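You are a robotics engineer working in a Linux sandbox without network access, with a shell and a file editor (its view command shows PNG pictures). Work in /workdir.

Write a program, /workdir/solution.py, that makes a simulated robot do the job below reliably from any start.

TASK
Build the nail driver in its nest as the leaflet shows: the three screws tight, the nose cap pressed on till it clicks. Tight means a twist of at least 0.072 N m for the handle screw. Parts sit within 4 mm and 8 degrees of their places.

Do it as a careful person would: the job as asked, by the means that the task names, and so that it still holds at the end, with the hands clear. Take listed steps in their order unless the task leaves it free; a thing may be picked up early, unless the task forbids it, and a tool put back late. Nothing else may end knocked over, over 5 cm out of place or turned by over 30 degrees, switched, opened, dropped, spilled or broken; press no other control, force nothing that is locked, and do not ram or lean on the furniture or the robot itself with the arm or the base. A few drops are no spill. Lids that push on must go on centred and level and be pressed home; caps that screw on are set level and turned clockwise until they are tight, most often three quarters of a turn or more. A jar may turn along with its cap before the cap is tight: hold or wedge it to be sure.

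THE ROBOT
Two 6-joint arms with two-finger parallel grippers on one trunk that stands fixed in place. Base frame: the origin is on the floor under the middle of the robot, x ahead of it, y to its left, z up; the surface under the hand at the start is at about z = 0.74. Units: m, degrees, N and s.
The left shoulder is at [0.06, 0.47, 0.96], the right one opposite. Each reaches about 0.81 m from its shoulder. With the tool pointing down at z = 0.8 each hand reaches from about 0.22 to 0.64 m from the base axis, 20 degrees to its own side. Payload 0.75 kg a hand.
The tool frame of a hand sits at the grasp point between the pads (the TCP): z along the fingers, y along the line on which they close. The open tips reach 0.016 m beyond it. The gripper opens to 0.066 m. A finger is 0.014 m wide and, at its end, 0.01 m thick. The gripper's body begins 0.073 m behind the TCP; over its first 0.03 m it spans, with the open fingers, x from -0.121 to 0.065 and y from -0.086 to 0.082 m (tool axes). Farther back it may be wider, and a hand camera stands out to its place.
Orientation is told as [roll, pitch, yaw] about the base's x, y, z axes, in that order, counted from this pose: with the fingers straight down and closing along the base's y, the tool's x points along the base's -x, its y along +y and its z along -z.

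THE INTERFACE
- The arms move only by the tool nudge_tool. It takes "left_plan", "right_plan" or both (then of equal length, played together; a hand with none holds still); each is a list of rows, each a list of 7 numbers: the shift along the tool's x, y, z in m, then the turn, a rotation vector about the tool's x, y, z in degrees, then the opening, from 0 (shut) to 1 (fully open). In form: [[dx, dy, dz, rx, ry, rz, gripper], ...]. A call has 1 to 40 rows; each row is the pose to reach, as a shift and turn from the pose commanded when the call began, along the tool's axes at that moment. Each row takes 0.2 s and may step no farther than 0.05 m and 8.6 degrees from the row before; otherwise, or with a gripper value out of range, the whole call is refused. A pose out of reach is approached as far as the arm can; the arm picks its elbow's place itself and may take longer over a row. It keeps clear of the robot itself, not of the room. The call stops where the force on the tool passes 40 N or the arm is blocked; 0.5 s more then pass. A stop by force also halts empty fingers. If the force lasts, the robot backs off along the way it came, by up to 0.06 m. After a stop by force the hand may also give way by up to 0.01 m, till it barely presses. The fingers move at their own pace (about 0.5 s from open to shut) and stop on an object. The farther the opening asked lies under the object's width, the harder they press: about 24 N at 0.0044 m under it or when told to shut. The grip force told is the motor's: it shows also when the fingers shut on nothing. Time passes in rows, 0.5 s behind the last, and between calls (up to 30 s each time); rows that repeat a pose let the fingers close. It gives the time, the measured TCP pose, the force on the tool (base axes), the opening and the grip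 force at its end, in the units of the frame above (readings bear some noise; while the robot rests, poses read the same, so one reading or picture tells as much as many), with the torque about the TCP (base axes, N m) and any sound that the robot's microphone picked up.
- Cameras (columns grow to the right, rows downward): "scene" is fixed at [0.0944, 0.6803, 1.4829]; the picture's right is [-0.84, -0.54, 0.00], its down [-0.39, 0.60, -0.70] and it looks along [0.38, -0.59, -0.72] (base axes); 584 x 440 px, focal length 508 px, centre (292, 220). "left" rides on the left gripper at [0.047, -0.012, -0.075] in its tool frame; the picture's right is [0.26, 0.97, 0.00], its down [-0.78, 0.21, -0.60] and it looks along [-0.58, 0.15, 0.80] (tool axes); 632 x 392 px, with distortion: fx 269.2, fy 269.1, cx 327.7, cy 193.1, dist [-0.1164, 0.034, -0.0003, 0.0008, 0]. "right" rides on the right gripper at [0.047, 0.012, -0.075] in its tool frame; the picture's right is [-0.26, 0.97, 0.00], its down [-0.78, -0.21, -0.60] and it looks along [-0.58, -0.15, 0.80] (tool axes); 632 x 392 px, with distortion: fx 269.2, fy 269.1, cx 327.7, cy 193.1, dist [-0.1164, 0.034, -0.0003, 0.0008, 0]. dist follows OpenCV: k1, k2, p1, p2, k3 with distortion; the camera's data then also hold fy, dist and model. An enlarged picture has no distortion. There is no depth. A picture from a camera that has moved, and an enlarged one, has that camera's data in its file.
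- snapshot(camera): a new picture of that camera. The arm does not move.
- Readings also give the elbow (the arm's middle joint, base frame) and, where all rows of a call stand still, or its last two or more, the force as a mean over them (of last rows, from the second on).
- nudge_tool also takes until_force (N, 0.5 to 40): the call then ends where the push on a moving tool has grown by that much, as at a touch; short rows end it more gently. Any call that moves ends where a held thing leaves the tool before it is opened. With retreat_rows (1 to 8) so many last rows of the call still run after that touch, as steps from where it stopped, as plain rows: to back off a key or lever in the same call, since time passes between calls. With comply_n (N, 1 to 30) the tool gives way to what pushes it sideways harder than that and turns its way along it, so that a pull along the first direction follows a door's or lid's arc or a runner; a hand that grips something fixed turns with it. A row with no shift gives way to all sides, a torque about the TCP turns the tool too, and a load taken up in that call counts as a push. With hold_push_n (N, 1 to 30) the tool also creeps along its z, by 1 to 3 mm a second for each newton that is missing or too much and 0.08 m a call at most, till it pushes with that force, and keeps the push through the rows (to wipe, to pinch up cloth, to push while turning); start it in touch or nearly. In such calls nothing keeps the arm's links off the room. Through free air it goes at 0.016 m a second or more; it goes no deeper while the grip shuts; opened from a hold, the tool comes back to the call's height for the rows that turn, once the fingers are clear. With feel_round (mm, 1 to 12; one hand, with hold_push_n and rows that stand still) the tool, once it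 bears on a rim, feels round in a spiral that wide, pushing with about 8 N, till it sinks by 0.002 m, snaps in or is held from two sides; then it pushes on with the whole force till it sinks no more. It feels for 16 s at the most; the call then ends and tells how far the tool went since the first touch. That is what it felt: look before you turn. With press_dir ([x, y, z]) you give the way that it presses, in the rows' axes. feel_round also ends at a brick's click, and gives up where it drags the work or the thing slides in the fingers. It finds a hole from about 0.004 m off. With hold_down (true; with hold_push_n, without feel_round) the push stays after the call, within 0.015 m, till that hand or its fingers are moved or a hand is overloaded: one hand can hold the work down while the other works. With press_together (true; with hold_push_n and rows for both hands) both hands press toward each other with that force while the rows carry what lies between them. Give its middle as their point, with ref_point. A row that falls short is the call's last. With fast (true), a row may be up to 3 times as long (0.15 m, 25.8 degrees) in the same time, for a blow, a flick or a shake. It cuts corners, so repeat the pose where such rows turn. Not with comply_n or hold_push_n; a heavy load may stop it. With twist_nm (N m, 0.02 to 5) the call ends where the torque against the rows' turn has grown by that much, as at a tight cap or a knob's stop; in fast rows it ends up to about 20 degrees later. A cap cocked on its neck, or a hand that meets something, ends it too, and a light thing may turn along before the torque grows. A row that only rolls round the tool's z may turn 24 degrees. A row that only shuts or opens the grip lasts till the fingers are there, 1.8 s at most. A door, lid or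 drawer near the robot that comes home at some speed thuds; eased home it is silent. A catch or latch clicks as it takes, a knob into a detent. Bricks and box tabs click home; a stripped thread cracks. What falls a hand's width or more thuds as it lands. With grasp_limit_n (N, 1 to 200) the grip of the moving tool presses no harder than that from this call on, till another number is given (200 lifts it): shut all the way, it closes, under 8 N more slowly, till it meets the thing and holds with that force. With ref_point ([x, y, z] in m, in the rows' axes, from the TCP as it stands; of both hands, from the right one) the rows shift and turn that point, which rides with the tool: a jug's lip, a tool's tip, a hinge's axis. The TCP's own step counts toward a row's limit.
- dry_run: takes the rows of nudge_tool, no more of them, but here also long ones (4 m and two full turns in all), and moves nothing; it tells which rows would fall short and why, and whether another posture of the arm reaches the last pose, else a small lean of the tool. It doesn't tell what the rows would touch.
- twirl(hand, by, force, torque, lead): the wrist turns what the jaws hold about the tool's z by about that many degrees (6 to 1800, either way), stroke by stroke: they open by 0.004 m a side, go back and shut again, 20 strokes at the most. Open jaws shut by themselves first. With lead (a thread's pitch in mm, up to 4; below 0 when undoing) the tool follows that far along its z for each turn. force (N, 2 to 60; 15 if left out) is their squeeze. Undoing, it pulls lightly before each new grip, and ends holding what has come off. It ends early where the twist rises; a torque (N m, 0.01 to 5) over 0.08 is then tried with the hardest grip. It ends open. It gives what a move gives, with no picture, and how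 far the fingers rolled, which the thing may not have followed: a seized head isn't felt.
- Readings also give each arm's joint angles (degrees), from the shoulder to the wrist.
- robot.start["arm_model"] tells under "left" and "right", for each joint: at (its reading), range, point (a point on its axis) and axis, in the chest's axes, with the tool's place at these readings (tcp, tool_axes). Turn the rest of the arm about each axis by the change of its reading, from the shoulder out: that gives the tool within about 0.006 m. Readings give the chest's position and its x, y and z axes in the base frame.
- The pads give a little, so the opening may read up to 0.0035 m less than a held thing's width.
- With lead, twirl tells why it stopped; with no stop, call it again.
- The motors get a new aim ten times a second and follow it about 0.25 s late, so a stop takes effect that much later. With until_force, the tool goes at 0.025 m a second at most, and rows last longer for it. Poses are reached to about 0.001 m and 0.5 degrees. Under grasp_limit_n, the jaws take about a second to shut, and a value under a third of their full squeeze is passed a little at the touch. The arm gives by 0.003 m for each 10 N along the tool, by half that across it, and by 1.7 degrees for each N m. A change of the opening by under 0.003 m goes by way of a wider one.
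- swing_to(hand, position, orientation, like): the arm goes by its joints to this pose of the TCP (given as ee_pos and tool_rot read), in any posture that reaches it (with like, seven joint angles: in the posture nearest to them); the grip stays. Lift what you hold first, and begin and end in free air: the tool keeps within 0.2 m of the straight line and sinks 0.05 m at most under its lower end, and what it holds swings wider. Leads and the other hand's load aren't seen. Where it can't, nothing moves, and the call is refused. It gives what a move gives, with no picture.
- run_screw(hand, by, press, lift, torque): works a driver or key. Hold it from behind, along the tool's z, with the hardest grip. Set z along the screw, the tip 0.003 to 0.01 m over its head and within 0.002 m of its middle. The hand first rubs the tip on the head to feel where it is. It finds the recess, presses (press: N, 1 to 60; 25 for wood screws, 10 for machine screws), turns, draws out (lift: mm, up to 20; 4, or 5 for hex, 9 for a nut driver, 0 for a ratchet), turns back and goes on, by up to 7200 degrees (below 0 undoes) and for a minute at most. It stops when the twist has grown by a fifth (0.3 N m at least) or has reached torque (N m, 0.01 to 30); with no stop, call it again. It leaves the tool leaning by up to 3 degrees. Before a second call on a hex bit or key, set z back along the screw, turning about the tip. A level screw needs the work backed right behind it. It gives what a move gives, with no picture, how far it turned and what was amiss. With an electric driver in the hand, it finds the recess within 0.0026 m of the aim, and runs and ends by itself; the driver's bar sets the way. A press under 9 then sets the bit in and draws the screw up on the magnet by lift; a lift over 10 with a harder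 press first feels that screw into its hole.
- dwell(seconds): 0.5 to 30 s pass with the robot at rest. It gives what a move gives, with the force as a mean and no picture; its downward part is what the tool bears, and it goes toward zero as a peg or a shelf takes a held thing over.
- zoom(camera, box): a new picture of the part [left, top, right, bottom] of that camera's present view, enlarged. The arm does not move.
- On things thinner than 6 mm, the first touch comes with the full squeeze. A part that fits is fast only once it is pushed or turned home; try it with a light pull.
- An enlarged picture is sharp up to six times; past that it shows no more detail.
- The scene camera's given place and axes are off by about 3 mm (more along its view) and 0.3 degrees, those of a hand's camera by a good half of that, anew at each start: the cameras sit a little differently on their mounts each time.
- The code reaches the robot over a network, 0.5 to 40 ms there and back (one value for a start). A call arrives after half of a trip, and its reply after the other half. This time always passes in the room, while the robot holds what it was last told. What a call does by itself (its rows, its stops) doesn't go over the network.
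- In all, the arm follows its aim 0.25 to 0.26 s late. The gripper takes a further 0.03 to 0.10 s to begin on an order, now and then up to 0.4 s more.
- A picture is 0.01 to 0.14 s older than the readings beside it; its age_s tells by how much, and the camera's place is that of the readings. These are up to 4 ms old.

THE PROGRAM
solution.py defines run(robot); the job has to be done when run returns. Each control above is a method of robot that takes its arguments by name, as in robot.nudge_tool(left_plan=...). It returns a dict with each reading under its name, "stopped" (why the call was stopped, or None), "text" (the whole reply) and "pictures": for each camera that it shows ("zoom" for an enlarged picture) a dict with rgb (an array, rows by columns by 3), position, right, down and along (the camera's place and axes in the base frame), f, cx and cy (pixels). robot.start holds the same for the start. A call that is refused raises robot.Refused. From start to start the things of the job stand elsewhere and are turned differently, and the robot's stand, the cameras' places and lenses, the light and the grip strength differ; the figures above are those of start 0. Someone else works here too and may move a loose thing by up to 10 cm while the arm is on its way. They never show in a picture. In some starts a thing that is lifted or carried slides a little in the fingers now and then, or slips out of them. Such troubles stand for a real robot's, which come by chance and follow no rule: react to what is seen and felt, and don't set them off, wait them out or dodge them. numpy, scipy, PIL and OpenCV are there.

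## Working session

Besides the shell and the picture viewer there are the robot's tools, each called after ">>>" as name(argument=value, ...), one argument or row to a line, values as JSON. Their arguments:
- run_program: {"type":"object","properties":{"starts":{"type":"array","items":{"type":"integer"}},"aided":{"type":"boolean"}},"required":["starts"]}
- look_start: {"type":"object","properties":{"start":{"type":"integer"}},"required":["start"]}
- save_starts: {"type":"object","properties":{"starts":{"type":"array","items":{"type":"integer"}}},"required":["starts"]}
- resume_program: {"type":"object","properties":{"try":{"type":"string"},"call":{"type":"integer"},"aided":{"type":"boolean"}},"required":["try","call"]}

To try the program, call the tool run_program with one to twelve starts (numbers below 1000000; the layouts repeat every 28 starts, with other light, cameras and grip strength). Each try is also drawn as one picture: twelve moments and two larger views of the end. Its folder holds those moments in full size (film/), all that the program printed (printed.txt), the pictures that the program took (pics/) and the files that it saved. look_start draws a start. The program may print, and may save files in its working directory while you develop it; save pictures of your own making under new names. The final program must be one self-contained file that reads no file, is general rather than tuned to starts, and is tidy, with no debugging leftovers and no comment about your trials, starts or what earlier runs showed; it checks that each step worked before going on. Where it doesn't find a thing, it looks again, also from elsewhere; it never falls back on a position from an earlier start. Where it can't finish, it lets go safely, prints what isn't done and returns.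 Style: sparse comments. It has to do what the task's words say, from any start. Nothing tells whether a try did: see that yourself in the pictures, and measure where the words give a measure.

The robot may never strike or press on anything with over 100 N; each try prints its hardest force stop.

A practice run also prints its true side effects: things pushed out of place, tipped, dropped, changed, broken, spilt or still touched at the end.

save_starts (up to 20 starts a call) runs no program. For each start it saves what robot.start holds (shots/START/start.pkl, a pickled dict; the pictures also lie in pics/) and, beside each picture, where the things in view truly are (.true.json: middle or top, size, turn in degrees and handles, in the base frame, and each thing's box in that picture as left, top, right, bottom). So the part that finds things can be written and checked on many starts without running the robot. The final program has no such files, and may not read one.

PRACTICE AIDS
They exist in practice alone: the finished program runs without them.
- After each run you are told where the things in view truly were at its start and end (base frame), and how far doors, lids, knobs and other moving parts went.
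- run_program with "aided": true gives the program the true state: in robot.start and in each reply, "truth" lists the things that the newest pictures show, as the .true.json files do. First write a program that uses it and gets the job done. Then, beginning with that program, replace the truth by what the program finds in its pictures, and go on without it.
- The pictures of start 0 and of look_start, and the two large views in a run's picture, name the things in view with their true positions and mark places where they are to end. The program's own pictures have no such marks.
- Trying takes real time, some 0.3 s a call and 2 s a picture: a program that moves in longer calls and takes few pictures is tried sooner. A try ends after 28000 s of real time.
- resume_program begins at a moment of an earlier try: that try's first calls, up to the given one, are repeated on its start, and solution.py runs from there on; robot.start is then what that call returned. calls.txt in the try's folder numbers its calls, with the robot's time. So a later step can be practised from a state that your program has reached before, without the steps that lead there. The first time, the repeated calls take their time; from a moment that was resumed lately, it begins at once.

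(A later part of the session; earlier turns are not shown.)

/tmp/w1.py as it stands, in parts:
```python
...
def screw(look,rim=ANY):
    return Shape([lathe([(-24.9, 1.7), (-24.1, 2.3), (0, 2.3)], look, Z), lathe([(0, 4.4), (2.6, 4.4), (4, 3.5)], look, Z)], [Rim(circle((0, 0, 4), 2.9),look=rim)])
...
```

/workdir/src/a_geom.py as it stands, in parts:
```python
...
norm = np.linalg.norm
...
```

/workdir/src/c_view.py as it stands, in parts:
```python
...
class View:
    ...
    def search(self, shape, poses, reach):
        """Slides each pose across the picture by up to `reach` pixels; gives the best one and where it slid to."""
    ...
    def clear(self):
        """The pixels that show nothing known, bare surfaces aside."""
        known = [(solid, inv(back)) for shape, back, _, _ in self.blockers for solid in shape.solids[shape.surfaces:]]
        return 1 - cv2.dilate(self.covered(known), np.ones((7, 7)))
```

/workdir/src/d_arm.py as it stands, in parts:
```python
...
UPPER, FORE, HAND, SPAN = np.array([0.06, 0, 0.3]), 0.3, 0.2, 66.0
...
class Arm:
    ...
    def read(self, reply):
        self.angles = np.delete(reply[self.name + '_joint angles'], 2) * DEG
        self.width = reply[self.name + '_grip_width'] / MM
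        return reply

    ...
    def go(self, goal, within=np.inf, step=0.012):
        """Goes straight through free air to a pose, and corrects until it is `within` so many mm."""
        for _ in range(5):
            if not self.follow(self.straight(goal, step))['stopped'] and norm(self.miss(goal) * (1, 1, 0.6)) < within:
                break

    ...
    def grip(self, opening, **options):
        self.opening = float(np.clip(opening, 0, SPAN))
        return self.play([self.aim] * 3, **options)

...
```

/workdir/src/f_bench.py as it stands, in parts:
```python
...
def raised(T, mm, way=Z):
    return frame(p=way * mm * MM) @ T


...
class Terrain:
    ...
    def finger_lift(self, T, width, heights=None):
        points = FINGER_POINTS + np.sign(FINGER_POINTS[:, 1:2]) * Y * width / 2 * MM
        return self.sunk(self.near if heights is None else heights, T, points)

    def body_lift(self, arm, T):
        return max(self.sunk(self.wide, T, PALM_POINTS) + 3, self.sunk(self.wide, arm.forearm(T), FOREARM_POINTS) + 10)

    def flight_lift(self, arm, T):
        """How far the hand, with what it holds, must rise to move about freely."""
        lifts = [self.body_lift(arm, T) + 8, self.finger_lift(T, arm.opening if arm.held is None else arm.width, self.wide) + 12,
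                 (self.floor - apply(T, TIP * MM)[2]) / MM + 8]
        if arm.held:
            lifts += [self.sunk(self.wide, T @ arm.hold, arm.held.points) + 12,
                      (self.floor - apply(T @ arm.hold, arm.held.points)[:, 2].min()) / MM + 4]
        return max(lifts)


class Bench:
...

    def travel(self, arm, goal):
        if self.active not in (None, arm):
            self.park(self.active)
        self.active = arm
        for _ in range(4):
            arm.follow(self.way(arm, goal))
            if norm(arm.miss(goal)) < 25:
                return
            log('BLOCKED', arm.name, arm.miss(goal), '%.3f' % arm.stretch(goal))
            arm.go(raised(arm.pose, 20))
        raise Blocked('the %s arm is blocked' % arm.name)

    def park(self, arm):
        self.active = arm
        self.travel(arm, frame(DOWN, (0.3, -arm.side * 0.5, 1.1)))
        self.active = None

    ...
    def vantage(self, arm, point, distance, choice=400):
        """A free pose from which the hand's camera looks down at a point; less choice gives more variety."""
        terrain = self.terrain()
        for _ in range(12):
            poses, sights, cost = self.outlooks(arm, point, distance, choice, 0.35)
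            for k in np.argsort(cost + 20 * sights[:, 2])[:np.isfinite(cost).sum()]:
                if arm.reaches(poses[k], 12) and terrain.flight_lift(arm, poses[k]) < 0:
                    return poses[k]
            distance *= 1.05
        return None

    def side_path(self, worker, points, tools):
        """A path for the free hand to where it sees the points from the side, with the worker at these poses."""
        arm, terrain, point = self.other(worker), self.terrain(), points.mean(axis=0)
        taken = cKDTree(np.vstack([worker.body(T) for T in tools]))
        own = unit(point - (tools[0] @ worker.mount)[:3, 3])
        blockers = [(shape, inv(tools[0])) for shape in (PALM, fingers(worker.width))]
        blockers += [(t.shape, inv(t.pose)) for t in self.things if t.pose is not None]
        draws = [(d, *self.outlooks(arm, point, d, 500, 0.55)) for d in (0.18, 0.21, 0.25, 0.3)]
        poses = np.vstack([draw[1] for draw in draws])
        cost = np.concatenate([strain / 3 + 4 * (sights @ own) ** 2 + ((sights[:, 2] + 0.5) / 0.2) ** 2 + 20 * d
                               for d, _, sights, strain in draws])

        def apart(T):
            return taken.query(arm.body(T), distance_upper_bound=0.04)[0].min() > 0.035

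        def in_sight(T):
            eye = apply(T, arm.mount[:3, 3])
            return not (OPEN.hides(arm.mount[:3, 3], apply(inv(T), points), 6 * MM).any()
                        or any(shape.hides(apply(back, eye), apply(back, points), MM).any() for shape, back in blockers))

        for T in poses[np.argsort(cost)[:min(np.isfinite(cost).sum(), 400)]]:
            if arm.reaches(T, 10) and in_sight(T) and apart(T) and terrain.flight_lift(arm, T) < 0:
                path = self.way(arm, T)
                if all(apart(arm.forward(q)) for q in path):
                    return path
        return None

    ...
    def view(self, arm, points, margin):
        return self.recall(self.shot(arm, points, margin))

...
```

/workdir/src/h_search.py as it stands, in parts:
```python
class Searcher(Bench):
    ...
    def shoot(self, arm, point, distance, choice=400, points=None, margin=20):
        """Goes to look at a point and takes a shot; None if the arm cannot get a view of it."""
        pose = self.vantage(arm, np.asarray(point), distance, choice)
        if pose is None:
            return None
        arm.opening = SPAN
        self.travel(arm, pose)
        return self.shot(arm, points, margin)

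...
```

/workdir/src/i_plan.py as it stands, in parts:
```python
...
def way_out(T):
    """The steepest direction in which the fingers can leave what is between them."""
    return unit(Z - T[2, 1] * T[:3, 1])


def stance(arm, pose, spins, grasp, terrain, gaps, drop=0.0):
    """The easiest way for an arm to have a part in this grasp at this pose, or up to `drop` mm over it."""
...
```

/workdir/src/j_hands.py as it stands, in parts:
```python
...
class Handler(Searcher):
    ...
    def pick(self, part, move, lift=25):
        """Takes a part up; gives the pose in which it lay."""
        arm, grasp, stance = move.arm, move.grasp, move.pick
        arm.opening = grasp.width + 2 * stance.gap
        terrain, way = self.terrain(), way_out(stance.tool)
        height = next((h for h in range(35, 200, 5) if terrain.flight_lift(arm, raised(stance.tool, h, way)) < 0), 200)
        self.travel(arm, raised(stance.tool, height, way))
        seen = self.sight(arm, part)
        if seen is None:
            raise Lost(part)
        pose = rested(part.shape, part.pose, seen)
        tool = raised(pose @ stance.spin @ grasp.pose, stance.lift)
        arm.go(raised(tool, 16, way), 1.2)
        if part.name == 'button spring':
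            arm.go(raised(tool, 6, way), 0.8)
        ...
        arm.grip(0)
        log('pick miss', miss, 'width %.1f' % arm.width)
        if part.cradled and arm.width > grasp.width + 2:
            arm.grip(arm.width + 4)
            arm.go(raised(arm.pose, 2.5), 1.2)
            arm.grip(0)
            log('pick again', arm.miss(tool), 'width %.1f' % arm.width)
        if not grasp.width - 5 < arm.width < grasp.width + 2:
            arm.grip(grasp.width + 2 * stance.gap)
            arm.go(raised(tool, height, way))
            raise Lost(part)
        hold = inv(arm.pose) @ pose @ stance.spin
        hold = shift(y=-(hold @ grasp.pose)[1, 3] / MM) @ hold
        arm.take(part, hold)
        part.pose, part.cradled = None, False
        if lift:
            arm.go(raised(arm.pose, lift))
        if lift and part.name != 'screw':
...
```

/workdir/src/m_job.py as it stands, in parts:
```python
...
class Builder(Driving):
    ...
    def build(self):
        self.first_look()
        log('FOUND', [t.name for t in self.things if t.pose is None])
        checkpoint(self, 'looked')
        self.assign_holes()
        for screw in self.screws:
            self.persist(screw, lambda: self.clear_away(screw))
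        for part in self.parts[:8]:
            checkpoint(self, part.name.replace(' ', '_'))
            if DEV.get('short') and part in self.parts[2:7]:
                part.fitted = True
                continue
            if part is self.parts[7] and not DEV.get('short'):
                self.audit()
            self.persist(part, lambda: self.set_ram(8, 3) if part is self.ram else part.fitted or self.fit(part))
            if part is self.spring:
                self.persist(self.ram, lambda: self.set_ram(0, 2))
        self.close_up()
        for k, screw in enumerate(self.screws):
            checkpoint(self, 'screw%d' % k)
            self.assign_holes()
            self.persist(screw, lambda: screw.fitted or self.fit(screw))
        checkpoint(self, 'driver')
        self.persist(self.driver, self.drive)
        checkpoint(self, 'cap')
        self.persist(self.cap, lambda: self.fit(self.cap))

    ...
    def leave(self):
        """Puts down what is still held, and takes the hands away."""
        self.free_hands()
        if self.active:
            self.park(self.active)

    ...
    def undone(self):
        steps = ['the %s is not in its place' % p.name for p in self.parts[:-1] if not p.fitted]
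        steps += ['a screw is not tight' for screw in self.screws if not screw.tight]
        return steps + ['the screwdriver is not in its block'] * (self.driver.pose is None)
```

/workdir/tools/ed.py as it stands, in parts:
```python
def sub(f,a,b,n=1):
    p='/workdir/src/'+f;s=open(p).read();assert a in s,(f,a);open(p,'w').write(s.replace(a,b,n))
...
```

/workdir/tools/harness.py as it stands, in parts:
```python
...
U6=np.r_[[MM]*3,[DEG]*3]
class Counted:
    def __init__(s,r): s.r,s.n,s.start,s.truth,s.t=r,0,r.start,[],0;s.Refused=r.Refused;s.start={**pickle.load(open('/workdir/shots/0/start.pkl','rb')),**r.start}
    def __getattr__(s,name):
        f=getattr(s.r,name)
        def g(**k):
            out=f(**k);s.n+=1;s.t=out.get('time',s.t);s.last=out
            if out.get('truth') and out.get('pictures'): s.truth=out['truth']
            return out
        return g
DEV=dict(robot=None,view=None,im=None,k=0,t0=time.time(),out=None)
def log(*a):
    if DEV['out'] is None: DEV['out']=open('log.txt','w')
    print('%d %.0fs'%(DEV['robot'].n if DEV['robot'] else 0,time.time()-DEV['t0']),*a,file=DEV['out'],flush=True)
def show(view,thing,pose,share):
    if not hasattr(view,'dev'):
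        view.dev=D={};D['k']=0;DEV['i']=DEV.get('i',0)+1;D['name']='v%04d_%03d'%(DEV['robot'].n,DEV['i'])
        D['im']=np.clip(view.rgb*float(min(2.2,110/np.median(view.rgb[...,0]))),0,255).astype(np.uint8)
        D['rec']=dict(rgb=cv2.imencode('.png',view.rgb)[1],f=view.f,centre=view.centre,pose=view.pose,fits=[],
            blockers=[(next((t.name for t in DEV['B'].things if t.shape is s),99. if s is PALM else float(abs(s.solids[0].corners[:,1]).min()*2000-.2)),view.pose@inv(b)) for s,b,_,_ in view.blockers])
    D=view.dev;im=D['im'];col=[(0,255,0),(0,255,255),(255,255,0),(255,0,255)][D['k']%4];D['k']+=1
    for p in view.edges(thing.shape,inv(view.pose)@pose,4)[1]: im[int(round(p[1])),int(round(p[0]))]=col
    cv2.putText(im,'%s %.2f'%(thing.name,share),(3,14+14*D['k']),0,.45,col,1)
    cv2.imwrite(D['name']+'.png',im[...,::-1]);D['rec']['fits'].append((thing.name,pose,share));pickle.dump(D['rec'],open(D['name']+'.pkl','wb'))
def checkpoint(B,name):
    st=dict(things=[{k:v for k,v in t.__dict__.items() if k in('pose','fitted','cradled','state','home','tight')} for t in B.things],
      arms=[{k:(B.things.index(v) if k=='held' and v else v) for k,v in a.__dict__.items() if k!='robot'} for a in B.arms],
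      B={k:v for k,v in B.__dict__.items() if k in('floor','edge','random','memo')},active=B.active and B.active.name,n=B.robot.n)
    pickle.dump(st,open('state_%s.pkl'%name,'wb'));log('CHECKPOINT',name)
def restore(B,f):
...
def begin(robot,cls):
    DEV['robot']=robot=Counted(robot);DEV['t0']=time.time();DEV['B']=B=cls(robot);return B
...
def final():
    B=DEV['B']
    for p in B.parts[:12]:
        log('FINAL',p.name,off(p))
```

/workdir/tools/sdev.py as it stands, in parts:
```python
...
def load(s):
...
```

```bash
cd /workdir; cat > /tmp/e5.py <<'EOF'
exec(open('/workdir/tools/ed.py').read())
sub('f_bench.py','''    def travel(self, arm, goal):
        if self.active not in (None, arm):
            self.park(self.active)
        self.active = arm
''','''    def travel(self, arm, goal, opening=None):
        """Takes a hand to a pose; its opening changes only once the fingers are clear."""
        if self.active not in (None, arm):
            self.park(self.active)
        self.active = arm
        if opening is not None and opening != arm.opening:
            lift = self.terrain().finger_lift(arm.pose, arm.width) + 8
            if lift > 0:
                arm.go(raised(arm.pose, lift + 5))
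            arm.opening = opening
''')
sub('h_search.py','''        arm.opening = SPAN
        self.travel(arm, pose)''','''        self.travel(arm, pose, SPAN)''')
sub('j_hands.py','''        arm.opening = grasp.width + 2 * stance.gap
        terrain, way = self.terrain(), way_out(stance.tool)
        height = next((h for h in range(35, 200, 5) if terrain.flight_lift(arm, raised(stance.tool, h, way)) < 0), 200)
        self.travel(arm, raised(stance.tool, height, way))''','''        terrain, way, opening = self.terrain(), way_out(stance.tool), grasp.width + 2 * stance.gap
        height = next((h for h in range(35, 200, 5) if terrain.flight_lift(arm, raised(stance.tool, h, way), opening) < 0), 200)
        self.travel(arm, raised(stance.tool, height, way), opening)''')
sub('j_hands.py',"            arm.grip(grasp.width + 2 * stance.gap)\n","            arm.grip(max(opening, arm.width + 4))\n")
sub('f_bench.py','''    def flight_lift(self, arm, T):''','''    def flight_lift(self, arm, T, opening=None):''')
sub('f_bench.py',"        lifts = [self.body_lift(arm, T) + 8, self.finger_lift(T, arm.opening if arm.held is None else arm.width, self.wide) + 12,","        width = opening or (arm.width if arm.held else arm.opening)\n        lifts = [self.body_lift(arm, T) + 8, self.finger_lift(T, width, self.wide) + 12,")
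sub('f_bench.py',"terrain.flight_lift(arm, poses[k]) < 0","terrain.flight_lift(arm, poses[k], SPAN) < 0")
sub('f_bench.py',"apart(T) and terrain.flight_lift(arm, T) < 0","apart(T) and terrain.flight_lift(arm, T, SPAN) < 0")
sub('f_bench.py',"            lift = self.terrain().finger_lift(arm.pose, arm.width) + 8\n","            terrain = self.terrain()\n            lift = terrain.finger_lift(arm.pose, arm.width, terrain.wide)\n")
sub('f_bench.py',"arm.go(raised(arm.pose, lift + 5))","arm.go(raised(arm.pose, lift + 12))")
sub('m_job.py',"        for k, screw in enumerate(self.screws):\n","        if DEV.get('inner'): return\n        for k, screw in enumerate(self.screws):\n            if k and DEV.get('short'):\n                screw.tight = True\n                continue\n")
EOF
python3 /tmp/e5.py; python3 - <<'EOF'
s=open('/workdir/tools/harness.py').read()
s=s.replace("out=f(**k);s.n+=1;","t=time.time();out=f(**k);s.n+=1;s.wait[name]=s.wait.get(name,0)+time.time()-t;s.stops+='force' in str(out.get('stopped'));")
s=s.replace("s.Refused=r.Refused;","s.Refused=r.Refused;s.wait={};s.stops=0;")
s=s.replace("            return out\n","            if s.stops==DEV.get('most',8): s.stops+=1;raise Abort()\n            return out\n")
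s=s.replace("class Counted:","class Abort(Exception): pass\nclass Counted:")
s=s.replace("cv2.imencode('.png',view.rgb)[1]","cv2.imencode('.png',view.rgb,[cv2.IMWRITE_PNG_COMPRESSION,1])[1]").replace("cv2.imwrite(D['name']+'.png',im[...,::-1])","cv2.imwrite(D['name']+'.jpg',im[...,::-1],[cv2.IMWRITE_JPEG_QUALITY,92])")
s=s.replace("log('CHECKPOINT',name)","log('CHECKPOINT',name,'cpu %.0f'%time.process_time(),{k:int(v) for k,v in B.robot.wait.items()})")
open('/workdir/tools/harness.py','w').write(s)
EOF
cat > tools/main_dev.py <<'EOF'
def run(robot):
    cv2.setNumThreads(1)
    B=begin(robot,Builder)
    import re
    m=re.search(r'start(\d+)',os.getcwd())
    key=np.array(robot.start['left_joint angles']+robot.start['right_joint angles'])
    K=pickle.load(open('/workdir/tools/keys.pkl','rb'));k=min(K,key=lambda k:norm(K[k]-key))
    DEV['short']=k in (120,124,126,130,134,136)
    DEV['inner']=not DEV['short'] and k!=132
    DEV['feel']=k in (120,124,134)
    log('MODE',os.getcwd(),k,DEV['short'],DEV['feel'],os.environ.get('OMP_NUM_THREADS'),os.environ.get('OPENBLAS_NUM_THREADS'))
    try: B.build()
    except Abort: log('ABORT');return
    except Exception: log(traceback.format_exc())
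    try: B.leave()
    except Exception: log(traceback.format_exc())
    log('UNDONE',B.undone());print('UNDONE',B.undone()[:2]);checkpoint(B,'end')
    try: final()
    except Exception: log(traceback.format_exc())
EOF
cat tools/mont.py; cat tools/build.sh
```

```text
import sys
from PIL import Image, ImageDraw
def mont(files,out,cols=3,scale=1.0):
    ims=[Image.open(f).convert('RGB') for f in files]
    ims=[i.resize((int(i.width*scale),int(i.height*scale)),Image.LANCZOS) if scale!=1 else i for i in ims]
    W=max(i.width for i in ims);H=max(i.height for i in ims)
    rows=(len(ims)+cols-1)//cols
    o=Image.new('RGB',(W*min(cols,len(ims)),H*rows))
    for k,i in enumerate(ims):
        ImageDraw.Draw(i).text((3,3),files[k].split('/')[-1],fill=(255,255,0))
        o.paste(i,((k%cols)*W,(k//cols)*H))
    o.save(out)
if __name__=='__main__':
    mont(sys.argv[4:],sys.argv[1],int(sys.argv[2]),float(sys.argv[3]))
#!/bin/sh
cd /workdir; cat src/[a-y]_*.py "$@" > solution.py; python3 -m py_compile solution.py
```

>>> save_starts(
  starts=[118,120,124,126,129,130,132,134,135,136,137,139],
)

```text
shots/118: start.pkl, pics/000_scene.true.json, pics/000_right.true.json, pics/000_left.true.json
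shots/120: start.pkl, pics/000_scene.true.json, pics/000_right.true.json, pics/000_left.true.json
shots/124: start.pkl, pics/000_scene.true.json, pics/000_right.true.json, pics/000_left.true.json
shots/126: start.pkl, pics/000_scene.true.json, pics/000_right.true.json, pics/000_left.true.json
shots/129: start.pkl, pics/000_scene.true.json, pics/000_right.true.json, pics/000_left.true.json
shots/130: start.pkl, pics/000_scene.true.json, pics/000_right.true.json, pics/000_left.true.json
shots/132: start.pkl, pics/000_scene.true.json, pics/000_right.true.json, pics/000_left.true.json
shots/134: start.pkl, pics/000_scene.true.json, pics/000_right.true.json, pics/000_left.true.json
shots/135: start.pkl, pics/000_scene.true.json, pics/000_right.true.json, pics/000_left.true.json
shots/136: start.pkl, pics/000_scene.true.json, pics/000_right.true.json, pics/000_left.true.json
shots/137: start.pkl, pics/000_scene.true.json, pics/000_right.true.json, pics/000_left.true.json
shots/139: start.pkl, pics/000_scene.true.json, pics/000_right.true.json, pics/000_left.true.json
```

```bash
cd /workdir; cat > tools/keys.py <<'EOF'
import pickle,glob,numpy as np
K={}
for f in glob.glob('/workdir/shots/*/start.pkl'):
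    k=int(f.split('/')[-2])
    if k>100:
        s=pickle.load(open(f,'rb'));K[k]=np.array(list(s['left_joint angles'])+list(s['right_joint angles']))
pickle.dump(K,open('/workdir/tools/keys.pkl','wb'))
print(min(np.linalg.norm(a-b) for i,a in K.items() for j,b in K.items() if i<j))
EOF
python3 tools/keys.py; sed -i "s/key=np.array(robot.start\['left_joint angles'\]+robot.start\['right_joint angles'\])/key=np.r_[robot.start['left_joint angles'],robot.start['right_joint angles']]/" tools/main_dev.py; tools/build.sh tools/harness.py tools/main_dev.py; python3 tools/lint.py solution.py
```

```text
9.30859817588019
undefined set()
self attrs set()
unused {'__getattr__', 'restore', 'm', 'last', 'run', '_'}
```

>>> run_program(
  starts=[118,120,124,126,129,130,132,134,135,136,137,139],
  aided=true,
)

```text
start 118: the program ran to its end; ended at 1874 s after 640 calls; force stops 1, the hardest at 40 N; side effects: none; picture: runs/038_start118/film.png
truly, at the start (base frame, m): pegged handle half middle [0.364, 0.198, 0.751], turned -61.0 degrees; collared nail tube middle [0.554, -0.145, 0.762], turned -2.0 degrees; brass ram middle [0.497, -0.101, 0.757], turned -3.0 degrees; ram spring middle [0.494, -0.175, 0.757], turned -3.0 degrees; nylon buffer middle [0.491, -0.23, 0.759], turned -3.0 degrees; release button middle [0.521, 0.16, 0.747], turned -99.0 degrees; button spring middle [0.489, -0.275, 0.752], turned -3.0 degrees; drilled handle half middle [0.553, 0.27, 0.749], turned -2.0 degrees; handle screw middle [0.425, -0.258, 0.754], turned 172.0 degrees; handle screw middle [0.328, 0.001, 0.76], turned -168.0 degrees; handle screw middle [0.339, 0.038, 0.76], turned 25.0 degrees; chrome nose cap middle [0.55, -0.269, 0.759], turned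 -2.0 degrees; electric cross screwdriver middle [0.423, -0.417, 0.899], turned -82.0 degrees; way bar (green end pushed in: it drives in; red: o middle [0.418, -0.417, 0.848], slid to 0.005 (shut -0.005, open 0.005); cross screwdriver middle [0.512, -0.405, 0.837], turned -82.0 degrees; screw stand middle [0.312, -0.285, 0.751], turned -90.0 degrees
truly, at the end (base frame, m): pegged handle half middle [0.369, -0.01, 0.757], turned -89.0 degrees; collared nail tube middle [0.412, -0.127, 0.763], turned -1.0 degrees; ram spring middle [0.411, 0.012, 0.762], turned -179.0 degrees; nylon buffer middle [0.411, 0.04, 0.762], turned 1.0 degrees; release button middle [0.371, 0.024, 0.763], turned -87.0 degrees; button spring middle [0.371, 0.044, 0.763], turned -179.0 degrees; drilled handle half middle [0.369, -0.01, 0.772], turned -89.0 degrees; handle screw middle [0.335, -0.091, 0.76], turned -94.0 degrees; handle screw middle [0.37, 0.098, 0.754], turned 166.0 degrees; handle screw middle [0.321, 0.1, 0.754], turned 177.0 degrees; chrome nose cap middle [0.548, -0.269, 0.759], turned -3.0 degrees; electric cross screwdriver middle [0.423, -0.417, 0.899], turned -82.0 degrees; way bar (green end pushed in: it drives in; red: o middle [0.418, -0.417, 0.848], slid to 0.005 (shut -0.005, open 0.005); cross screwdriver middle [0.512, -0.405, 0.837], turned -82.0 degrees; rusty striker middle [0.392, 0.58, 0.792], turned -90.0 degrees; pillar spacer middle [0.322, -0.58, 0.755], turned -90.0 degrees
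truly, parts that move: way bar (green end pushed in: it drives in; red: o slides from -5 (shut) to 5 (open) mm: 5 at the start, 5 to 5 on the way, 5 at the end; electric cross screwdriver shaft turns from 0 (shut) to 360 (open) degrees: -0 at the start, -0 to -0 on the way, -0 at the end
UNDONE ['the screw is not in its place', 'the screw is not in its place']

start 120: the program ran to its end; ended at 1527 s after 645 calls; force stops 0; side effects: none; picture: runs/038_start120/film.png
truly, at the start (base frame, m): pegged handle half middle [0.407, 0.386, 0.751], turned -132.0 degrees; collared nail tube middle [0.552, -0.038, 0.762], turned -9.0 degrees; brass ram middle [0.5, 0.011, 0.757], turned -9.0 degrees; ram spring middle [0.489, -0.062, 0.757], turned -9.0 degrees; nylon buffer middle [0.48, -0.116, 0.759], turned -9.0 degrees; release button middle [0.61, 0.126, 0.747], turned 68.0 degrees; button spring middle [0.473, -0.161, 0.752], turned -9.0 degrees; drilled handle half middle [0.353, 0.18, 0.749], turned -34.0 degrees; handle screw middle [0.399, -0.187, 0.754], turned 170.0 degrees; handle screw middle [0.356, -0.013, 0.76], turned -164.0 degrees; chrome nose cap middle [0.533, -0.161, 0.759], turned -9.0 degrees; electric cross screwdriver middle [0.441, -0.34, 0.899], turned -83.0 degrees; way bar (green end pushed in: it drives in; red: o middle [0.437, -0.341, 0.848], slid to 0.005 (shut -0.005, open 0.005); cross screwdriver middle [0.531, -0.33, 0.837], turned -83.0 degrees; screw stand middle [0.312, -0.235, 0.751], turned -90.0 degrees; electric cross screwdriver shaft middle [0.442, -0.34, 0.795], turned to -0.0 degrees (shut 0.0, open 360.0)
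truly, at the end (base frame, m): pegged handle half middle [0.37, 0.04, 0.757], turned -90.0 degrees; collared nail tube middle [0.413, -0.077, 0.763], turned -179.0 degrees; brass ram middle [0.5, 0.011, 0.757], turned -9.0 degrees; ram spring middle [0.489, -0.062, 0.757], turned -9.0 degrees; nylon buffer middle [0.48, -0.116, 0.759], turned -9.0 degrees; release button middle [0.61, 0.126, 0.747], turned 68.0 degrees; button spring middle [0.473, -0.161, 0.752], turned -9.0 degrees; drilled handle half middle [0.37, 0.04, 0.771], turned -90.0 degrees; handle screw middle [0.385, -0.017, 0.769], turned 69.0 degrees; handle screw middle [0.265, -0.04, 0.754], turned 0.0 degrees; handle screw middle [0.331, -0.013, 0.76], turned -18.0 degrees; chrome nose cap middle [0.418, -0.162, 0.751], turned 2.0 degrees; screw stand middle [0.312, -0.235, 0.751], turned -90.0 degrees; works board middle [0.519, -0.071, 0.749], turned -99.0 degrees; electric cross screwdriver shaft middle [0.443, -0.341, 0.795], turned to -3299.4 degrees (shut 0.0, open 360.0); screwdriver block middle [0.487, -0.335, 0.775], turned -83.0 degrees
truly, parts that move: way bar (green end pushed in: it drives in; red: o slides from -5 (shut) to 5 (open) mm: 5 at the start, 5 to 5 on the way, 5 at the end; electric cross screwdriver shaft turns from 0 (shut) to 360 (open) degrees: -0 at the start, -3299.4 to -0 on the way, -3299.4 at the end; electric cross screwdriver shaft turns from 0 (shut) to 360 (open) degrees: -0.5 at the start, -0.5 to -0.5 on the way, -0.5 at the end; electric cross screwdriver shaft turns from 0 (shut) to 360 (open) degrees: -0.5 at the start, -0.5 to -0.5 on the way, -0.5 at the end; electric cross screwdriver shaft turns from 0 (shut) to 360 (open) degrees: -0.5 at the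 start, -0.5 to -0.5 on the way, -0.5 at the end; electric cross screwdriver shaft turns from 0 (shut) to 360 (open) degrees: -0.5 at the start, -0.5 to -0.5 on the way, -0.5 at the end; electric cross screwdriver shaft turns from 0 (shut) to 360 (open) degrees: -0.5 at the start, -0.5 to -0.5 on the way, -0.5 at the end; electric cross screwdriver shaft turns from 0 (shut) to 360 (open) degrees: -0.5 at the start, -0.5 to -0.5 on the way, -0.5 at the end
UNDONE ['the screw is not in its place', 'the screw is not in its place']

start 124: the simulator could not run this start; take another

start 126: the program ran to its end; ended at 1222 s after 406 calls; force stops 1, the hardest at 40 N; side effects: none; picture: runs/038_start126/film.png
truly, at the start (base frame, m): pegged handle half middle [0.355, 0.141, 0.751], turned -96.0 degrees; collared nail tube middle [0.567, -0.172, 0.762], turned 6.0 degrees; brass ram middle [0.504, -0.138, 0.757], turned 6.0 degrees; ram spring middle [0.512, -0.212, 0.757], turned 6.0 degrees; nylon buffer middle [0.518, -0.266, 0.759], turned 6.0 degrees; release button middle [0.437, 0.265, 0.747], turned 95.0 degrees; button spring middle [0.522, -0.311, 0.752], turned 6.0 degrees; drilled handle half middle [0.541, 0.108, 0.749], turned -68.0 degrees; handle screw middle [0.278, -0.227, 0.754], turned 130.0 degrees; handle screw middle [0.38, -0.254, 0.754], turned -77.0 degrees; handle screw middle [0.385, -0.011, 0.76], turned 4.0 degrees; chrome nose cap middle [0.581, -0.296, 0.759], turned 6.0 degrees; electric cross screwdriver middle [0.472, -0.447, 0.899], turned -83.0 degrees; way bar (green end pushed in: it drives in; red: o middle [0.468, -0.447, 0.848], slid to 0.005 (shut -0.005, open 0.005); cross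 screwdriver middle [0.561, -0.436, 0.837], turned -83.0 degrees; electric cross screwdriver shaft middle [0.473, -0.447, 0.795], turned to -0.0 degrees (shut 0.0, open 360.0)
truly, at the end (base frame, m): pegged handle half middle [0.37, -0.06, 0.757], turned -90.0 degrees; collared nail tube middle [0.413, -0.177, 0.763], turned 0.0 degrees; brass ram middle [0.504, -0.138, 0.757], turned 6.0 degrees; ram spring middle [0.512, -0.212, 0.757], turned 6.0 degrees; nylon buffer middle [0.518, -0.266, 0.759], turned 6.0 degrees; release button middle [0.437, 0.265, 0.747], turned 95.0 degrees; button spring middle [0.522, -0.311, 0.752], turned 6.0 degrees; drilled handle half middle [0.37, -0.059, 0.771], turned -90.0 degrees; handle screw middle [0.384, -0.117, 0.769], turned -51.0 degrees; handle screw middle [0.344, -0.069, 0.76], turned 44.0 degrees; handle screw middle [0.327, -0.099, 0.76], turned -106.0 degrees; chrome nose cap middle [0.413, -0.239, 0.763], turned 0.0 degrees; electric cross screwdriver middle [0.473, -0.45, 0.899], turned -82.0 degrees; way bar (green end pushed in: it drives in; red: o middle [0.468, -0.449, 0.848], slid to 0.005 (shut -0.005, open 0.005); rusty striker middle [0.392, 0.53, 0.792], turned -90.0 degrees; cross screwdriver middle [0.561, -0.436, 0.837], turned -83.0 degrees
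truly, parts that move: way bar (green end pushed in: it drives in; red: o slides from -5 (shut) to 5 (open) mm: 5 at the start, 5 to 5 on the way, 5 at the end; electric cross screwdriver shaft turns from 0 (shut) to 360 (open) degrees: -0 at the start, -0 to -0 on the way, 0 at the end; electric cross screwdriver shaft turns from 0 (shut) to 360 (open) degrees: 0 at the start, 0 to 0 on the way, 0 at the end; electric cross screwdriver shaft turns from 0 (shut) to 360 (open) degrees: 0 at the start, 0 to 0 on the way, 0 at the end; electric cross screwdriver shaft turns from 0 (shut) to 360 (open) degrees: 0 at the start, 0 to 0 on the way, 0 at the end; electric cross screwdriver shaft turns from 0 (shut) to 360 (open) degrees: 0 at the start, 0 to 0 on the way, 0 at the end; electric cross screwdriver shaft turns from 0 (shut) to 360 (open) degrees: 0 at the start, 0 to 0 on the way, 0 at the end; electric cross screwdriver shaft turns from 0 (shut) to 360 (open) degrees: 0 at the start, -0.1 to 0 on the way, -0.1 at the end
UNDONE ['the screw is not in its place', 'the screw is not in its place']

start 129: the program ran to its end; ended at 1302 s after 411 calls; force stops 0; side effects: none; picture: runs/038_start129/film.png
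truly, at the start (base frame, m): pegged handle half middle [0.398, 0.355, 0.751], turned -172.0 degrees; collared nail tube middle [0.607, -0.111, 0.762], turned 8.0 degrees; brass ram middle [0.543, -0.078, 0.757], turned 8.0 degrees; ram spring middle [0.554, -0.152, 0.757], turned 8.0 degrees; nylon buffer middle [0.561, -0.206, 0.759], turned 8.0 degrees; release button middle [0.423, 0.193, 0.747], turned 12.0 degrees; button spring middle [0.568, -0.251, 0.752], turned 8.0 degrees; drilled handle half middle [0.523, 0.175, 0.749], turned 84.0 degrees; handle screw middle [0.486, -0.234, 0.754], turned -40.0 degrees; handle screw middle [0.465, 0.041, 0.76], turned 100.0 degrees; handle screw middle [0.491, -0.162, 0.754], turned 66.0 degrees; chrome nose cap middle [0.626, -0.234, 0.759], turned 8.0 degrees; screw stand middle [0.362, -0.285, 0.751], turned -90.0 degrees; electric cross screwdriver middle [0.514, -0.361, 0.899], turned -94.0 degrees
truly, at the end (base frame, m): pegged handle half middle [0.418, -0.017, 0.776], turned -82.0 degrees; collared nail tube middle [0.478, -0.127, 0.768], turned -170.0 degrees; brass ram middle [0.464, -0.041, 0.768], turned -170.0 degrees; ram spring middle [0.458, 0.007, 0.768], turned -172.0 degrees; nylon buffer middle [0.453, 0.038, 0.768], turned -172.0 degrees; release button middle [0.423, 0.193, 0.747], turned 12.0 degrees; drilled handle half middle [0.523, 0.175, 0.749], turned 84.0 degrees; handle screw middle [0.409, -0.182, 0.754], turned 44.0 degrees; handle screw middle [0.406, 0.104, 0.754], turned -41.0 degrees; handle screw middle [0.376, -0.061, 0.749], turned -15.0 degrees; chrome nose cap middle [0.627, -0.233, 0.759], turned 8.0 degrees; electric cross screwdriver middle [0.514, -0.361, 0.899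], turned -94.0 degrees; rusty striker middle [0.442, 0.58, 0.792], turned -90.0 degrees; pillar spacer middle [0.372, -0.58, 0.755], turned -90.0 degrees; striker stand middle [0.442, 0.58, 0.76], turned -90.0 degrees; yellow die spring middle [0.442, -0.574, 0.758], turned -90.0 degrees
truly, parts that move: way bar (green end pushed in: it drives in; red: o slides from -5 (shut) to 5 (open) mm: 5 at the start, 5 to 5 on the way, 5 at the end
UNDONE ['the ram spring is not in its place', 'the button spring is not in its place']

start 130: the simulator could not run this start; take another

start 132: the program ran to its end; ended at 2188 s after 746 calls; force stops 1, the hardest at 40 N; side effects: none; picture: runs/038_start132/film.png
truly, at the start (base frame, m): pegged handle half middle [0.335, 0.214, 0.751], turned 58.0 degrees; collared nail tube middle [0.571, -0.238, 0.762], turned 0.0 degrees; brass ram middle [0.512, -0.197, 0.757], turned 0.0 degrees; ram spring middle [0.512, -0.271, 0.757], turned 0.0 degrees; nylon buffer middle [0.512, -0.326, 0.759], turned 0.0 degrees; release button middle [0.578, -0.092, 0.747], turned 23.0 degrees; button spring middle [0.512, -0.371, 0.752], turned 0.0 degrees; drilled handle half middle [0.542, 0.11, 0.749], turned -94.0 degrees; handle screw middle [0.472, -0.087, 0.754], turned 136.0 degrees; handle screw middle [0.392, -0.099, 0.76], turned -72.0 degrees; handle screw middle [0.35, 0.009, 0.754], turned -52.0 degrees; chrome nose cap middle [0.572, -0.362, 0.759], turned 0.0 degrees; electric cross screwdriver middle [0.512, -0.487, 0.899], turned -73.0 degrees; cross screwdriver middle [0.598, -0.46, 0.837], turned -73.0 degrees; screw stand middle [0.312, -0.385, 0.751], turned -90.0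 degrees; electric cross screwdriver shaft middle [0.513, -0.486, 0.795], turned to -0.0 degrees (shut 0.0, open 360.0)
truly, at the end (base frame, m): pegged handle half middle [0.37, -0.11, 0.757], turned -90.0 degrees; collared nail tube middle [0.413, -0.238, 0.762], turned 35.0 degrees; brass ram middle [0.412, -0.147, 0.763], turned 178.0 degrees; ram spring middle [0.412, -0.086, 0.763], turned 2.0 degrees; nylon buffer middle [0.413, -0.06, 0.762], turned 0.0 degrees; release button middle [0.578, -0.092, 0.747], turned 23.0 degrees; button spring middle [0.511, -0.371, 0.752], turned 0.0 degrees; drilled handle half middle [0.542, 0.11, 0.749], turned -94.0 degrees; handle screw middle [0.472, -0.087, 0.754], turned 136.0 degrees; handle screw middle [0.321, -0.162, 0.76], turned -8.0 degrees; handle screw middle [0.35, 0.009, 0.754], turned -52.0 degrees; chrome nose cap middle [0.57, -0.362, 0.759], turned 0.0 degrees; electric cross screwdriver middle [0.512, -0.487, 0.899], turned -73.0 degrees; rusty striker middle [0.392, 0.48, 0.792], turned -90.0 degrees; way bar (green end pushed in: it drives in; red: o middle [0.507, -0.488, 0.848], slid to 0.005 (shut -0.005, open 0.005); striker stand middle [0.392, 0.48, 0.76], turned -90.0 degrees
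truly, parts that move: electric cross screwdriver shaft turns from 0 (shut) to 360 (open) degrees: -0 at the start, -0 to -0 on the way, -0 at the end; way bar (green end pushed in: it drives in; red: o slides from -5 (shut) to 5 (open) mm: 5 at the start, 5 to 5 on the way, 5 at the end
UNDONE ['the ram is not in its place', 'the button spring is not in its place']

start 134: the program ran to its end; ended at 1316 s after 471 calls; force stops 4, the hardest at 40 N; side effects: none; picture: runs/038_start134/film.png
truly, at the start (base frame, m): pegged handle half middle [0.374, 0.23, 0.751], turned -102.0 degrees; collared nail tube middle [0.548, -0.041, 0.762], turned -1.0 degrees; brass ram middle [0.49, 0.001, 0.757], turned -1.0 degrees; ram spring middle [0.488, -0.073, 0.757], turned -2.0 degrees; nylon buffer middle [0.487, -0.128, 0.759], turned -2.0 degrees; release button middle [0.314, -0.118, 0.747], turned -104.0 degrees; button spring middle [0.486, -0.173, 0.752], turned -1.0 degrees; drilled handle half middle [0.606, 0.298, 0.749], turned -158.0 degrees; handle screw middle [0.263, -0.084, 0.754], turned -80.0 degrees; handle screw middle [0.264, -0.173, 0.754], turned 42.0 degrees; handle screw middle [0.36, 0.007, 0.76], turned 141.0 degrees; chrome nose cap middle [0.546, -0.166, 0.759], turned -1.0 degrees; electric cross screwdriver middle [0.399, -0.309, 0.899], turned -113.0 degrees; way bar (green end pushed in: it drives in; red: o middle [0.395, -0.308, 0.848], slid to 0.005 (shut -0.005, open 0.005); cross screwdriver middle [0.482, -0.344, 0.837], turned -113.0 degrees; electric cross screwdriver shaft middle [0.4, -0.31, 0.795], turned to -0.0 degrees (shut 0.0, open 360.0)
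truly, at the end (base frame, m): pegged handle half middle [0.369, 0.04, 0.757], turned -90.0 degrees; collared nail tube middle [0.412, -0.078, 0.763], turned -178.0 degrees; brass ram middle [0.49, 0.002, 0.757], turned -2.0 degrees; ram spring middle [0.488, -0.073, 0.757], turned -2.0 degrees; nylon buffer middle [0.486, -0.128, 0.759], turned -2.0 degrees; release button middle [0.314, -0.118, 0.747], turned -104.0 degrees; button spring middle [0.485, -0.173, 0.752], turned -2.0 degrees; drilled handle half middle [0.369, 0.04, 0.772], turned -90.0 degrees; handle screw middle [0.264, -0.173, 0.754], turned 42.0 degrees; handle screw middle [0.345, 0.028, 0.76], turned -74.0 degrees; chrome nose cap middle [0.375, -0.151, 0.751], turned 179.0 degrees; electric cross screwdriver middle [0.4, -0.305, 0.899], turned -110.0 degrees; cross screwdriver middle [0.482, -0.342, 0.837], turned -113.0 degrees; way bar (green end pushed in: it drives in; red: o middle [0.396, -0.305, 0.848], slid to 0.005 (shut -0.005, open 0.005); pillar spacer middle [0.322, -0.53, 0.755], turned -90.0 degrees; rusty striker middle [0.392, 0.63, 0.792], turned -90.0 degrees
truly, parts that move: way bar (green end pushed in: it drives in; red: o slides from -5 (shut) to 5 (open) mm: 5 at the start, 5 to 5 on the way, 5 at the end; electric cross screwdriver shaft turns from 0 (shut) to 360 (open) degrees: -0 at the start, -0 to -0 on the way, -0 at the end; electric cross screwdriver shaft turns from 0 (shut) to 360 (open) degrees: -0 at the start, -0 to -0 on the way, -0 at the end; electric cross screwdriver shaft turns from 0 (shut) to 360 (open) degrees: -0 at the start, -0 to -0 on the way, -0 at the end; electric cross screwdriver shaft turns from 0 (shut) to 360 (open) degrees: -0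 at the start, -0 to -0 on the way, -0 at the end; electric cross screwdriver shaft turns from 0 (shut) to 360 (open) degrees: -0 at the start, -0 to -0 on the way, -0 at the end; electric cross screwdriver shaft turns from 0 (shut) to 360 (open) degrees: -0 at the start, -0 to -0 on the way, -0 at the end; electric cross screwdriver shaft turns from 0 (shut) to 360 (open) degrees: -0 at the start, -0 to -0 on the way, -0 at the end
UNDONE ['the screw is not in its place', 'the screw is not in its place']

start 135: the program ran to its end; ended at 1285 s after 425 calls; force stops 0; side effects: none; picture: runs/038_start135/film.png
truly, at the start (base frame, m): pegged handle half middle [0.353, 0.233, 0.751], turned -105.0 degrees; collared nail tube middle [0.56, -0.114, 0.762], turned -3.0 degrees; brass ram middle [0.504, -0.07, 0.757], turned -3.0 degrees; ram spring middle [0.5, -0.144, 0.757], turned -3.0 degrees; nylon buffer middle [0.497, -0.199, 0.759], turned -3.0 degrees; release button middle [0.472, 0.307, 0.747], turned 95.0 degrees; button spring middle [0.494, -0.244, 0.752], turned -3.0 degrees; drilled handle half middle [0.534, 0.165, 0.749], turned -104.0 degrees; handle screw middle [0.417, -0.18, 0.754], turned 148.0 degrees; handle screw middle [0.325, -0.076, 0.76], turned 36.0 degrees; handle screw middle [0.3, -0.408, 0.754], turned -115.0 degrees; chrome nose cap middle [0.554, -0.238, 0.759], turned -3.0 degrees; electric cross screwdriver middle [0.43, -0.365, 0.899], turned -100.0 degrees; way bar (green end pushed in: it drives in; red: o middle [0.426, -0.364, 0.848], slid to 0.005 (shut -0.005, open 0.005); cross screwdriver middle [0.519, -0.381, 0.837], turned -100.0 degrees; electric cross screwdriver shaft middle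 [0.431, -0.365, 0.795], turned to -0.0 degrees (shut 0.0, open 360.0)
truly, at the end (base frame, m): pegged handle half middle [0.37, -0.011, 0.757], turned -90.0 degrees; collared nail tube middle [0.413, -0.128, 0.763], turned -179.0 degrees; release button middle [0.373, 0.022, 0.763], turned -90.0 degrees; button spring middle [0.373, 0.043, 0.763], turned 3.0 degrees; drilled handle half middle [0.37, -0.011, 0.772], turned -90.0 degrees; handle screw middle [0.353, -0.18, 0.754], turned 146.0 degrees; handle screw middle [0.325, -0.076, 0.76], turned 36.0 degrees; handle screw middle [0.3, -0.408, 0.754], turned -115.0 degrees; chrome nose cap middle [0.556, -0.238, 0.759], turned -3.0 degrees; electric cross screwdriver middle [0.43, -0.365, 0.899], turned -100.0 degrees; way bar (green end pushed in: it drives in; red: o middle [0.426, -0.364, 0.848], slid to 0.005 (shut -0.005, open 0.005); cross screwdriver middle [0.519, -0.381, 0.837], turned -100.0 degrees; rusty striker middle [0.392, 0.58, 0.792], turned -90.0 degrees; pillar spacer middle [0.322, -0.58, 0.755], turned -90.0 degrees; yellow die spring middle [0.392, -0.574, 0.758], turned -90.0 degrees; striker stand middle [0.392, 0.58, 0.76], turned -90.0 degrees
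truly, parts that move: way bar (green end pushed in: it drives in; red: o slides from -5 (shut) to 5 (open) mm: 5 at the start, 5 to 5 on the way, 5 at the end; electric cross screwdriver shaft turns from 0 (shut) to 360 (open) degrees: -0 at the start, -0 to -0 on the way, -0 at the end
UNDONE ['the screw is not in its place', 'the screw is not in its place']

start 136: the program ran to its end; ended at 1204 s after 416 calls; force stops 8, the hardest at 58 N; side effects: nd muzzle is still touched; nd block is still touched; picture: runs/038_start136/film.png
truly, at the start (base frame, m): pegged handle half middle [0.303, 0.184, 0.751], turned -135.0 degrees; collared nail tube middle [0.519, -0.159, 0.762], turned 5.0 degrees; brass ram middle [0.457, -0.123, 0.757], turned 5.0 degrees; ram spring middle [0.464, -0.197, 0.757], turned 5.0 degrees; nylon buffer middle [0.468, -0.252, 0.759], turned 5.0 degrees; release button middle [0.428, 0.05, 0.747], turned -87.0 degrees; button spring middle [0.472, -0.297, 0.752], turned 5.0 degrees; drilled handle half middle [0.599, 0.269, 0.749], turned 120.0 degrees; handle screw middle [0.488, 0.01, 0.754], turned -74.0 degrees; handle screw middle [0.362, -0.056, 0.76], turned -157.0 degrees; handle screw middle [0.257, -0.401, 0.754], turned 141.0 degrees; chrome nose cap middle [0.531, -0.283, 0.759], turned 5.0 degrees; electric cross screwdriver middle [0.387, -0.406, 0.899], turned -77.0 degrees; cross screwdriver middle [0.475, -0.385, 0.837], turned -77.0 degrees; way bar (green end pushed in: it drives in; red: o middle [0.383, -0.407, 0.848], slid to 0.005 (shut -0.005, open 0.005); electric cross screwdriver shaft middle [0.388, -0.406, 0.795], turned to -0.0 degrees (shut 0.0, open 360.0)
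truly, at the end (base frame, m): pegged handle half middle [0.32, -0.01, 0.757], turned -90.0 degrees; collared nail tube middle [0.363, -0.127, 0.763], turned -1.0 degrees; brass ram middle [0.458, -0.123, 0.757], turned 5.0 degrees; ram spring middle [0.464, -0.197, 0.757], turned 5.0 degrees; nylon buffer middle [0.47, -0.252, 0.759], turned -175.0 degrees; release button middle [0.428, 0.05, 0.747], turned -87.0 degrees; button spring middle [0.472, -0.297, 0.752], turned 5.0 degrees; drilled handle half middle [0.32, -0.01, 0.772], turned -90.0 degrees; handle screw middle [0.356, 0.056, 0.769], turned 147.0 degrees; handle screw middle [0.268, -0.06, 0.76], turned -57.0 degrees; handle screw middle [0.257, -0.401, 0.754], turned 141.0 degrees; chrome nose cap middle [0.371, -0.225, 0.776], turned -20.0 degrees; screw stand middle [0.262, -0.285, 0.751], turned -90.0 degrees; works board middle [0.496, -0.198, 0.749], turned -85.0 degrees; screwdriver block middle [0.444, -0.389, 0.775], turned -77.0 degrees; electric cross screwdriver middle [0.403, -0.401, 0.899], turned -49.0 degrees
truly, parts that move: way bar (green end pushed in: it drives in; red: o slides from -5 (shut) to 5 (open) mm: 5 at the start, 5 to 5 on the way, 5 at the end; electric cross screwdriver shaft turns from 0 (shut) to 360 (open) degrees: -0 at the start, -3499.2 to -0 on the way, -3499.1 at the end; electric cross screwdriver shaft turns from 0 (shut) to 360 (open) degrees: -0 at the start, -0 to -0 on the way, -0 at the end; electric cross screwdriver shaft turns from 0 (shut) to 360 (open) degrees: -0 at the start, -0 to -0 on the way, -0 at the end; electric cross screwdriver shaft turns from 0 (shut) to 360 (open) degrees: -0 at the start, -0 to -0 on the way, -0 at the end; electric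 cross screwdriver shaft turns from 0 (shut) to 360 (open) degrees: -0 at the start, -0 to -0 on the way, -0 at the end; electric cross screwdriver shaft turns from 0 (shut) to 360 (open) degrees: -0 at the start, -0 to -0 on the way, -0 at the end; electric cross screwdriver shaft turns from 0 (shut) to 360 (open) degrees: -0 at the start, -0 to -0 on the way, -0 at the end

start 137: the program ran to its end; ended at 1362 s after 454 calls; force stops 0; side effects: none; picture: runs/038_start137/film.png
truly, at the start (base frame, m): pegged handle half middle [0.335, 0.318, 0.751], turned 162.0 degrees; collared nail tube middle [0.561, -0.138, 0.762], turned -1.0 degrees; brass ram middle [0.503, -0.096, 0.757], turned -2.0 degrees; ram spring middle [0.501, -0.17, 0.757], turned -2.0 degrees; nylon buffer middle [0.499, -0.225, 0.759], turned -2.0 degrees; release button middle [0.358, -0.169, 0.747], turned 145.0 degrees; button spring middle [0.498, -0.27, 0.752], turned -2.0 degrees; drilled handle half middle [0.658, 0.24, 0.749], turned 102.0 degrees; handle screw middle [0.334, 0.015, 0.76], turned -170.0 degrees; handle screw middle [0.587, -0.324, 0.754], turned -26.0 degrees; chrome nose cap middle [0.558, -0.263, 0.759], turned -2.0 degrees; electric cross screwdriver middle [0.425, -0.384, 0.899], turned -75.0 degrees; way bar (green end pushed in: it drives in; red: o middle [0.421, -0.385, 0.848], slid to 0.005 (shut -0.005, open 0.005); cross screwdriver middle [0.512, -0.361, 0.837], turned -75.0 degrees; screw stand middle [0.312, -0.285, 0.751], turned -90.0 degrees; electric cross screwdriver shaft middle [0.426, -0.384, 0.795], turned to -0.0 degrees (shut 0.0, open 360.0)
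truly, at the end (base frame, m): pegged handle half middle [0.369, -0.01, 0.757], turned -90.0 degrees; collared nail tube middle [0.412, -0.128, 0.763], turned -1.0 degrees; ram spring middle [0.412, 0.012, 0.762], turned 0.0 degrees; nylon buffer middle [0.412, 0.039, 0.762], turned 0.0 degrees; release button middle [0.372, 0.024, 0.763], turned -90.0 degrees; button spring middle [0.372, 0.044, 0.762], turned 0.0 degrees; drilled handle half middle [0.369, -0.01, 0.772], turned -90.0 degrees; handle screw middle [0.345, 0.102, 0.754], turned 121.0 degrees; handle screw middle [0.505, -0.028, 0.754], turned 65.0 degrees; chrome nose cap middle [0.558, -0.263, 0.759], turned -2.0 degrees; electric cross screwdriver middle [0.425, -0.384, 0.899], turned -75.0 degrees; way bar (green end pushed in: it drives in; red: o middle [0.421, -0.385, 0.848], slid to 0.005 (shut -0.005, open 0.005); rusty striker middle [0.392, 0.58, 0.792], turned -90.0 degrees; cross screwdriver middle [0.512, -0.361, 0.837], turned -75.0 degrees; pillar spacer middle [0.322, -0.58, 0.755], turned -90.0 degrees; striker stand middle [0.392, 0.58, 0.76], turned -90.0 degrees
truly, parts that move: way bar (green end pushed in: it drives in; red: o slides from -5 (shut) to 5 (open) mm: 5 at the start, 5 to 5 on the way, 5 at the end; electric cross screwdriver shaft turns from 0 (shut) to 360 (open) degrees: -0 at the start, -0 to -0 on the way, -0 at the end
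UNDONE ['the screw is not in its place', 'the screw is not in its place']

start 139: the program ran to its end; ended at 1198 s after 402 calls; force stops 0; side effects: none; picture: runs/038_start139/film.png
truly, at the start (base frame, m): pegged handle half middle [0.358, 0.111, 0.751], turned -147.0 degrees; collared nail tube middle [0.611, -0.252, 0.762], turned -8.0 degrees; brass ram middle [0.559, -0.203, 0.757], turned -8.0 degrees; ram spring middle [0.548, -0.277, 0.757], turned -8.0 degrees; nylon buffer middle [0.54, -0.331, 0.759], turned -8.0 degrees; release button middle [0.43, -0.373, 0.747], turned -139.0 degrees; button spring middle [0.534, -0.376, 0.752], turned -8.0 degrees; drilled handle half middle [0.576, 0.002, 0.749], turned 178.0 degrees; handle screw middle [0.649, -0.102, 0.754], turned -127.0 degrees; handle screw middle [0.373, -0.286, 0.754], turned -98.0 degrees; handle screw middle [0.298, -0.097, 0.754], turned -17.0 degrees; chrome nose cap middle [0.594, -0.375, 0.759], turned -8.0 degrees; screw stand middle [0.362, -0.385, 0.751], turned -90.0 degrees; electric cross screwdriver middle [0.527, -0.469, 0.899], turned -92.0 degrees; way bar (green end pushed in: it drives in; red: o middle [0.522, -0.469, 0.848], slid to 0.005 (shut -0.005, open 0.005); electric cross screwdriver shaft middle [0.528, -0.469, 0.795], turned to -0.0 degrees (shut 0.0, open 360.0)
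truly, at the end (base frame, m): pegged handle half middle [0.42, -0.11, 0.757], turned -90.0 degrees; collared nail tube middle [0.462, -0.227, 0.763], turned -179.0 degrees; nylon buffer middle [0.462, -0.06, 0.762], turned 0.0 degrees; release button middle [0.422, -0.077, 0.763], turned -90.0 degrees; drilled handle half middle [0.42, -0.109, 0.772], turned -90.0 degrees; handle screw middle [0.649, -0.102, 0.754], turned -127.0 degrees; handle screw middle [0.373, -0.286, 0.754], turned -98.0 degrees; handle screw middle [0.298, -0.097, 0.754], turned -17.0 degrees; chrome nose cap middle [0.594, -0.375, 0.759], turned -9.0 degrees; electric cross screwdriver middle [0.527, -0.469, 0.899], turned -92.0 degrees; rusty striker middle [0.442, 0.48, 0.792], turned -90.0 degrees; way bar (green end pushed in: it drives in; red: o middle [0.522, -0.469, 0.848], slid to 0.005 (shut -0.005, open 0.005); striker stand middle [0.442, 0.48, 0.76], turned -90.0 degrees; screw stand middle [0.362, -0.385, 0.751], turned -90.0 degrees; cross screwdriver middle [0.617, -0.472, 0.837], turned -92.0 degrees; pillar spacer middle [0.372, -0.68, 0.755], turned -90.0 degrees
truly, parts that move: way bar (green end pushed in: it drives in; red: o slides from -5 (shut) to 5 (open) mm: 5 at the start, 5 to 5 on the way, 5 at the end; electric cross screwdriver shaft turns from 0 (shut) to 360 (open) degrees: -0 at the start, -0 to -0 on the way, -0 at the end
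UNDONE ['the screw is not in its place', 'the screw is not in its place']
```

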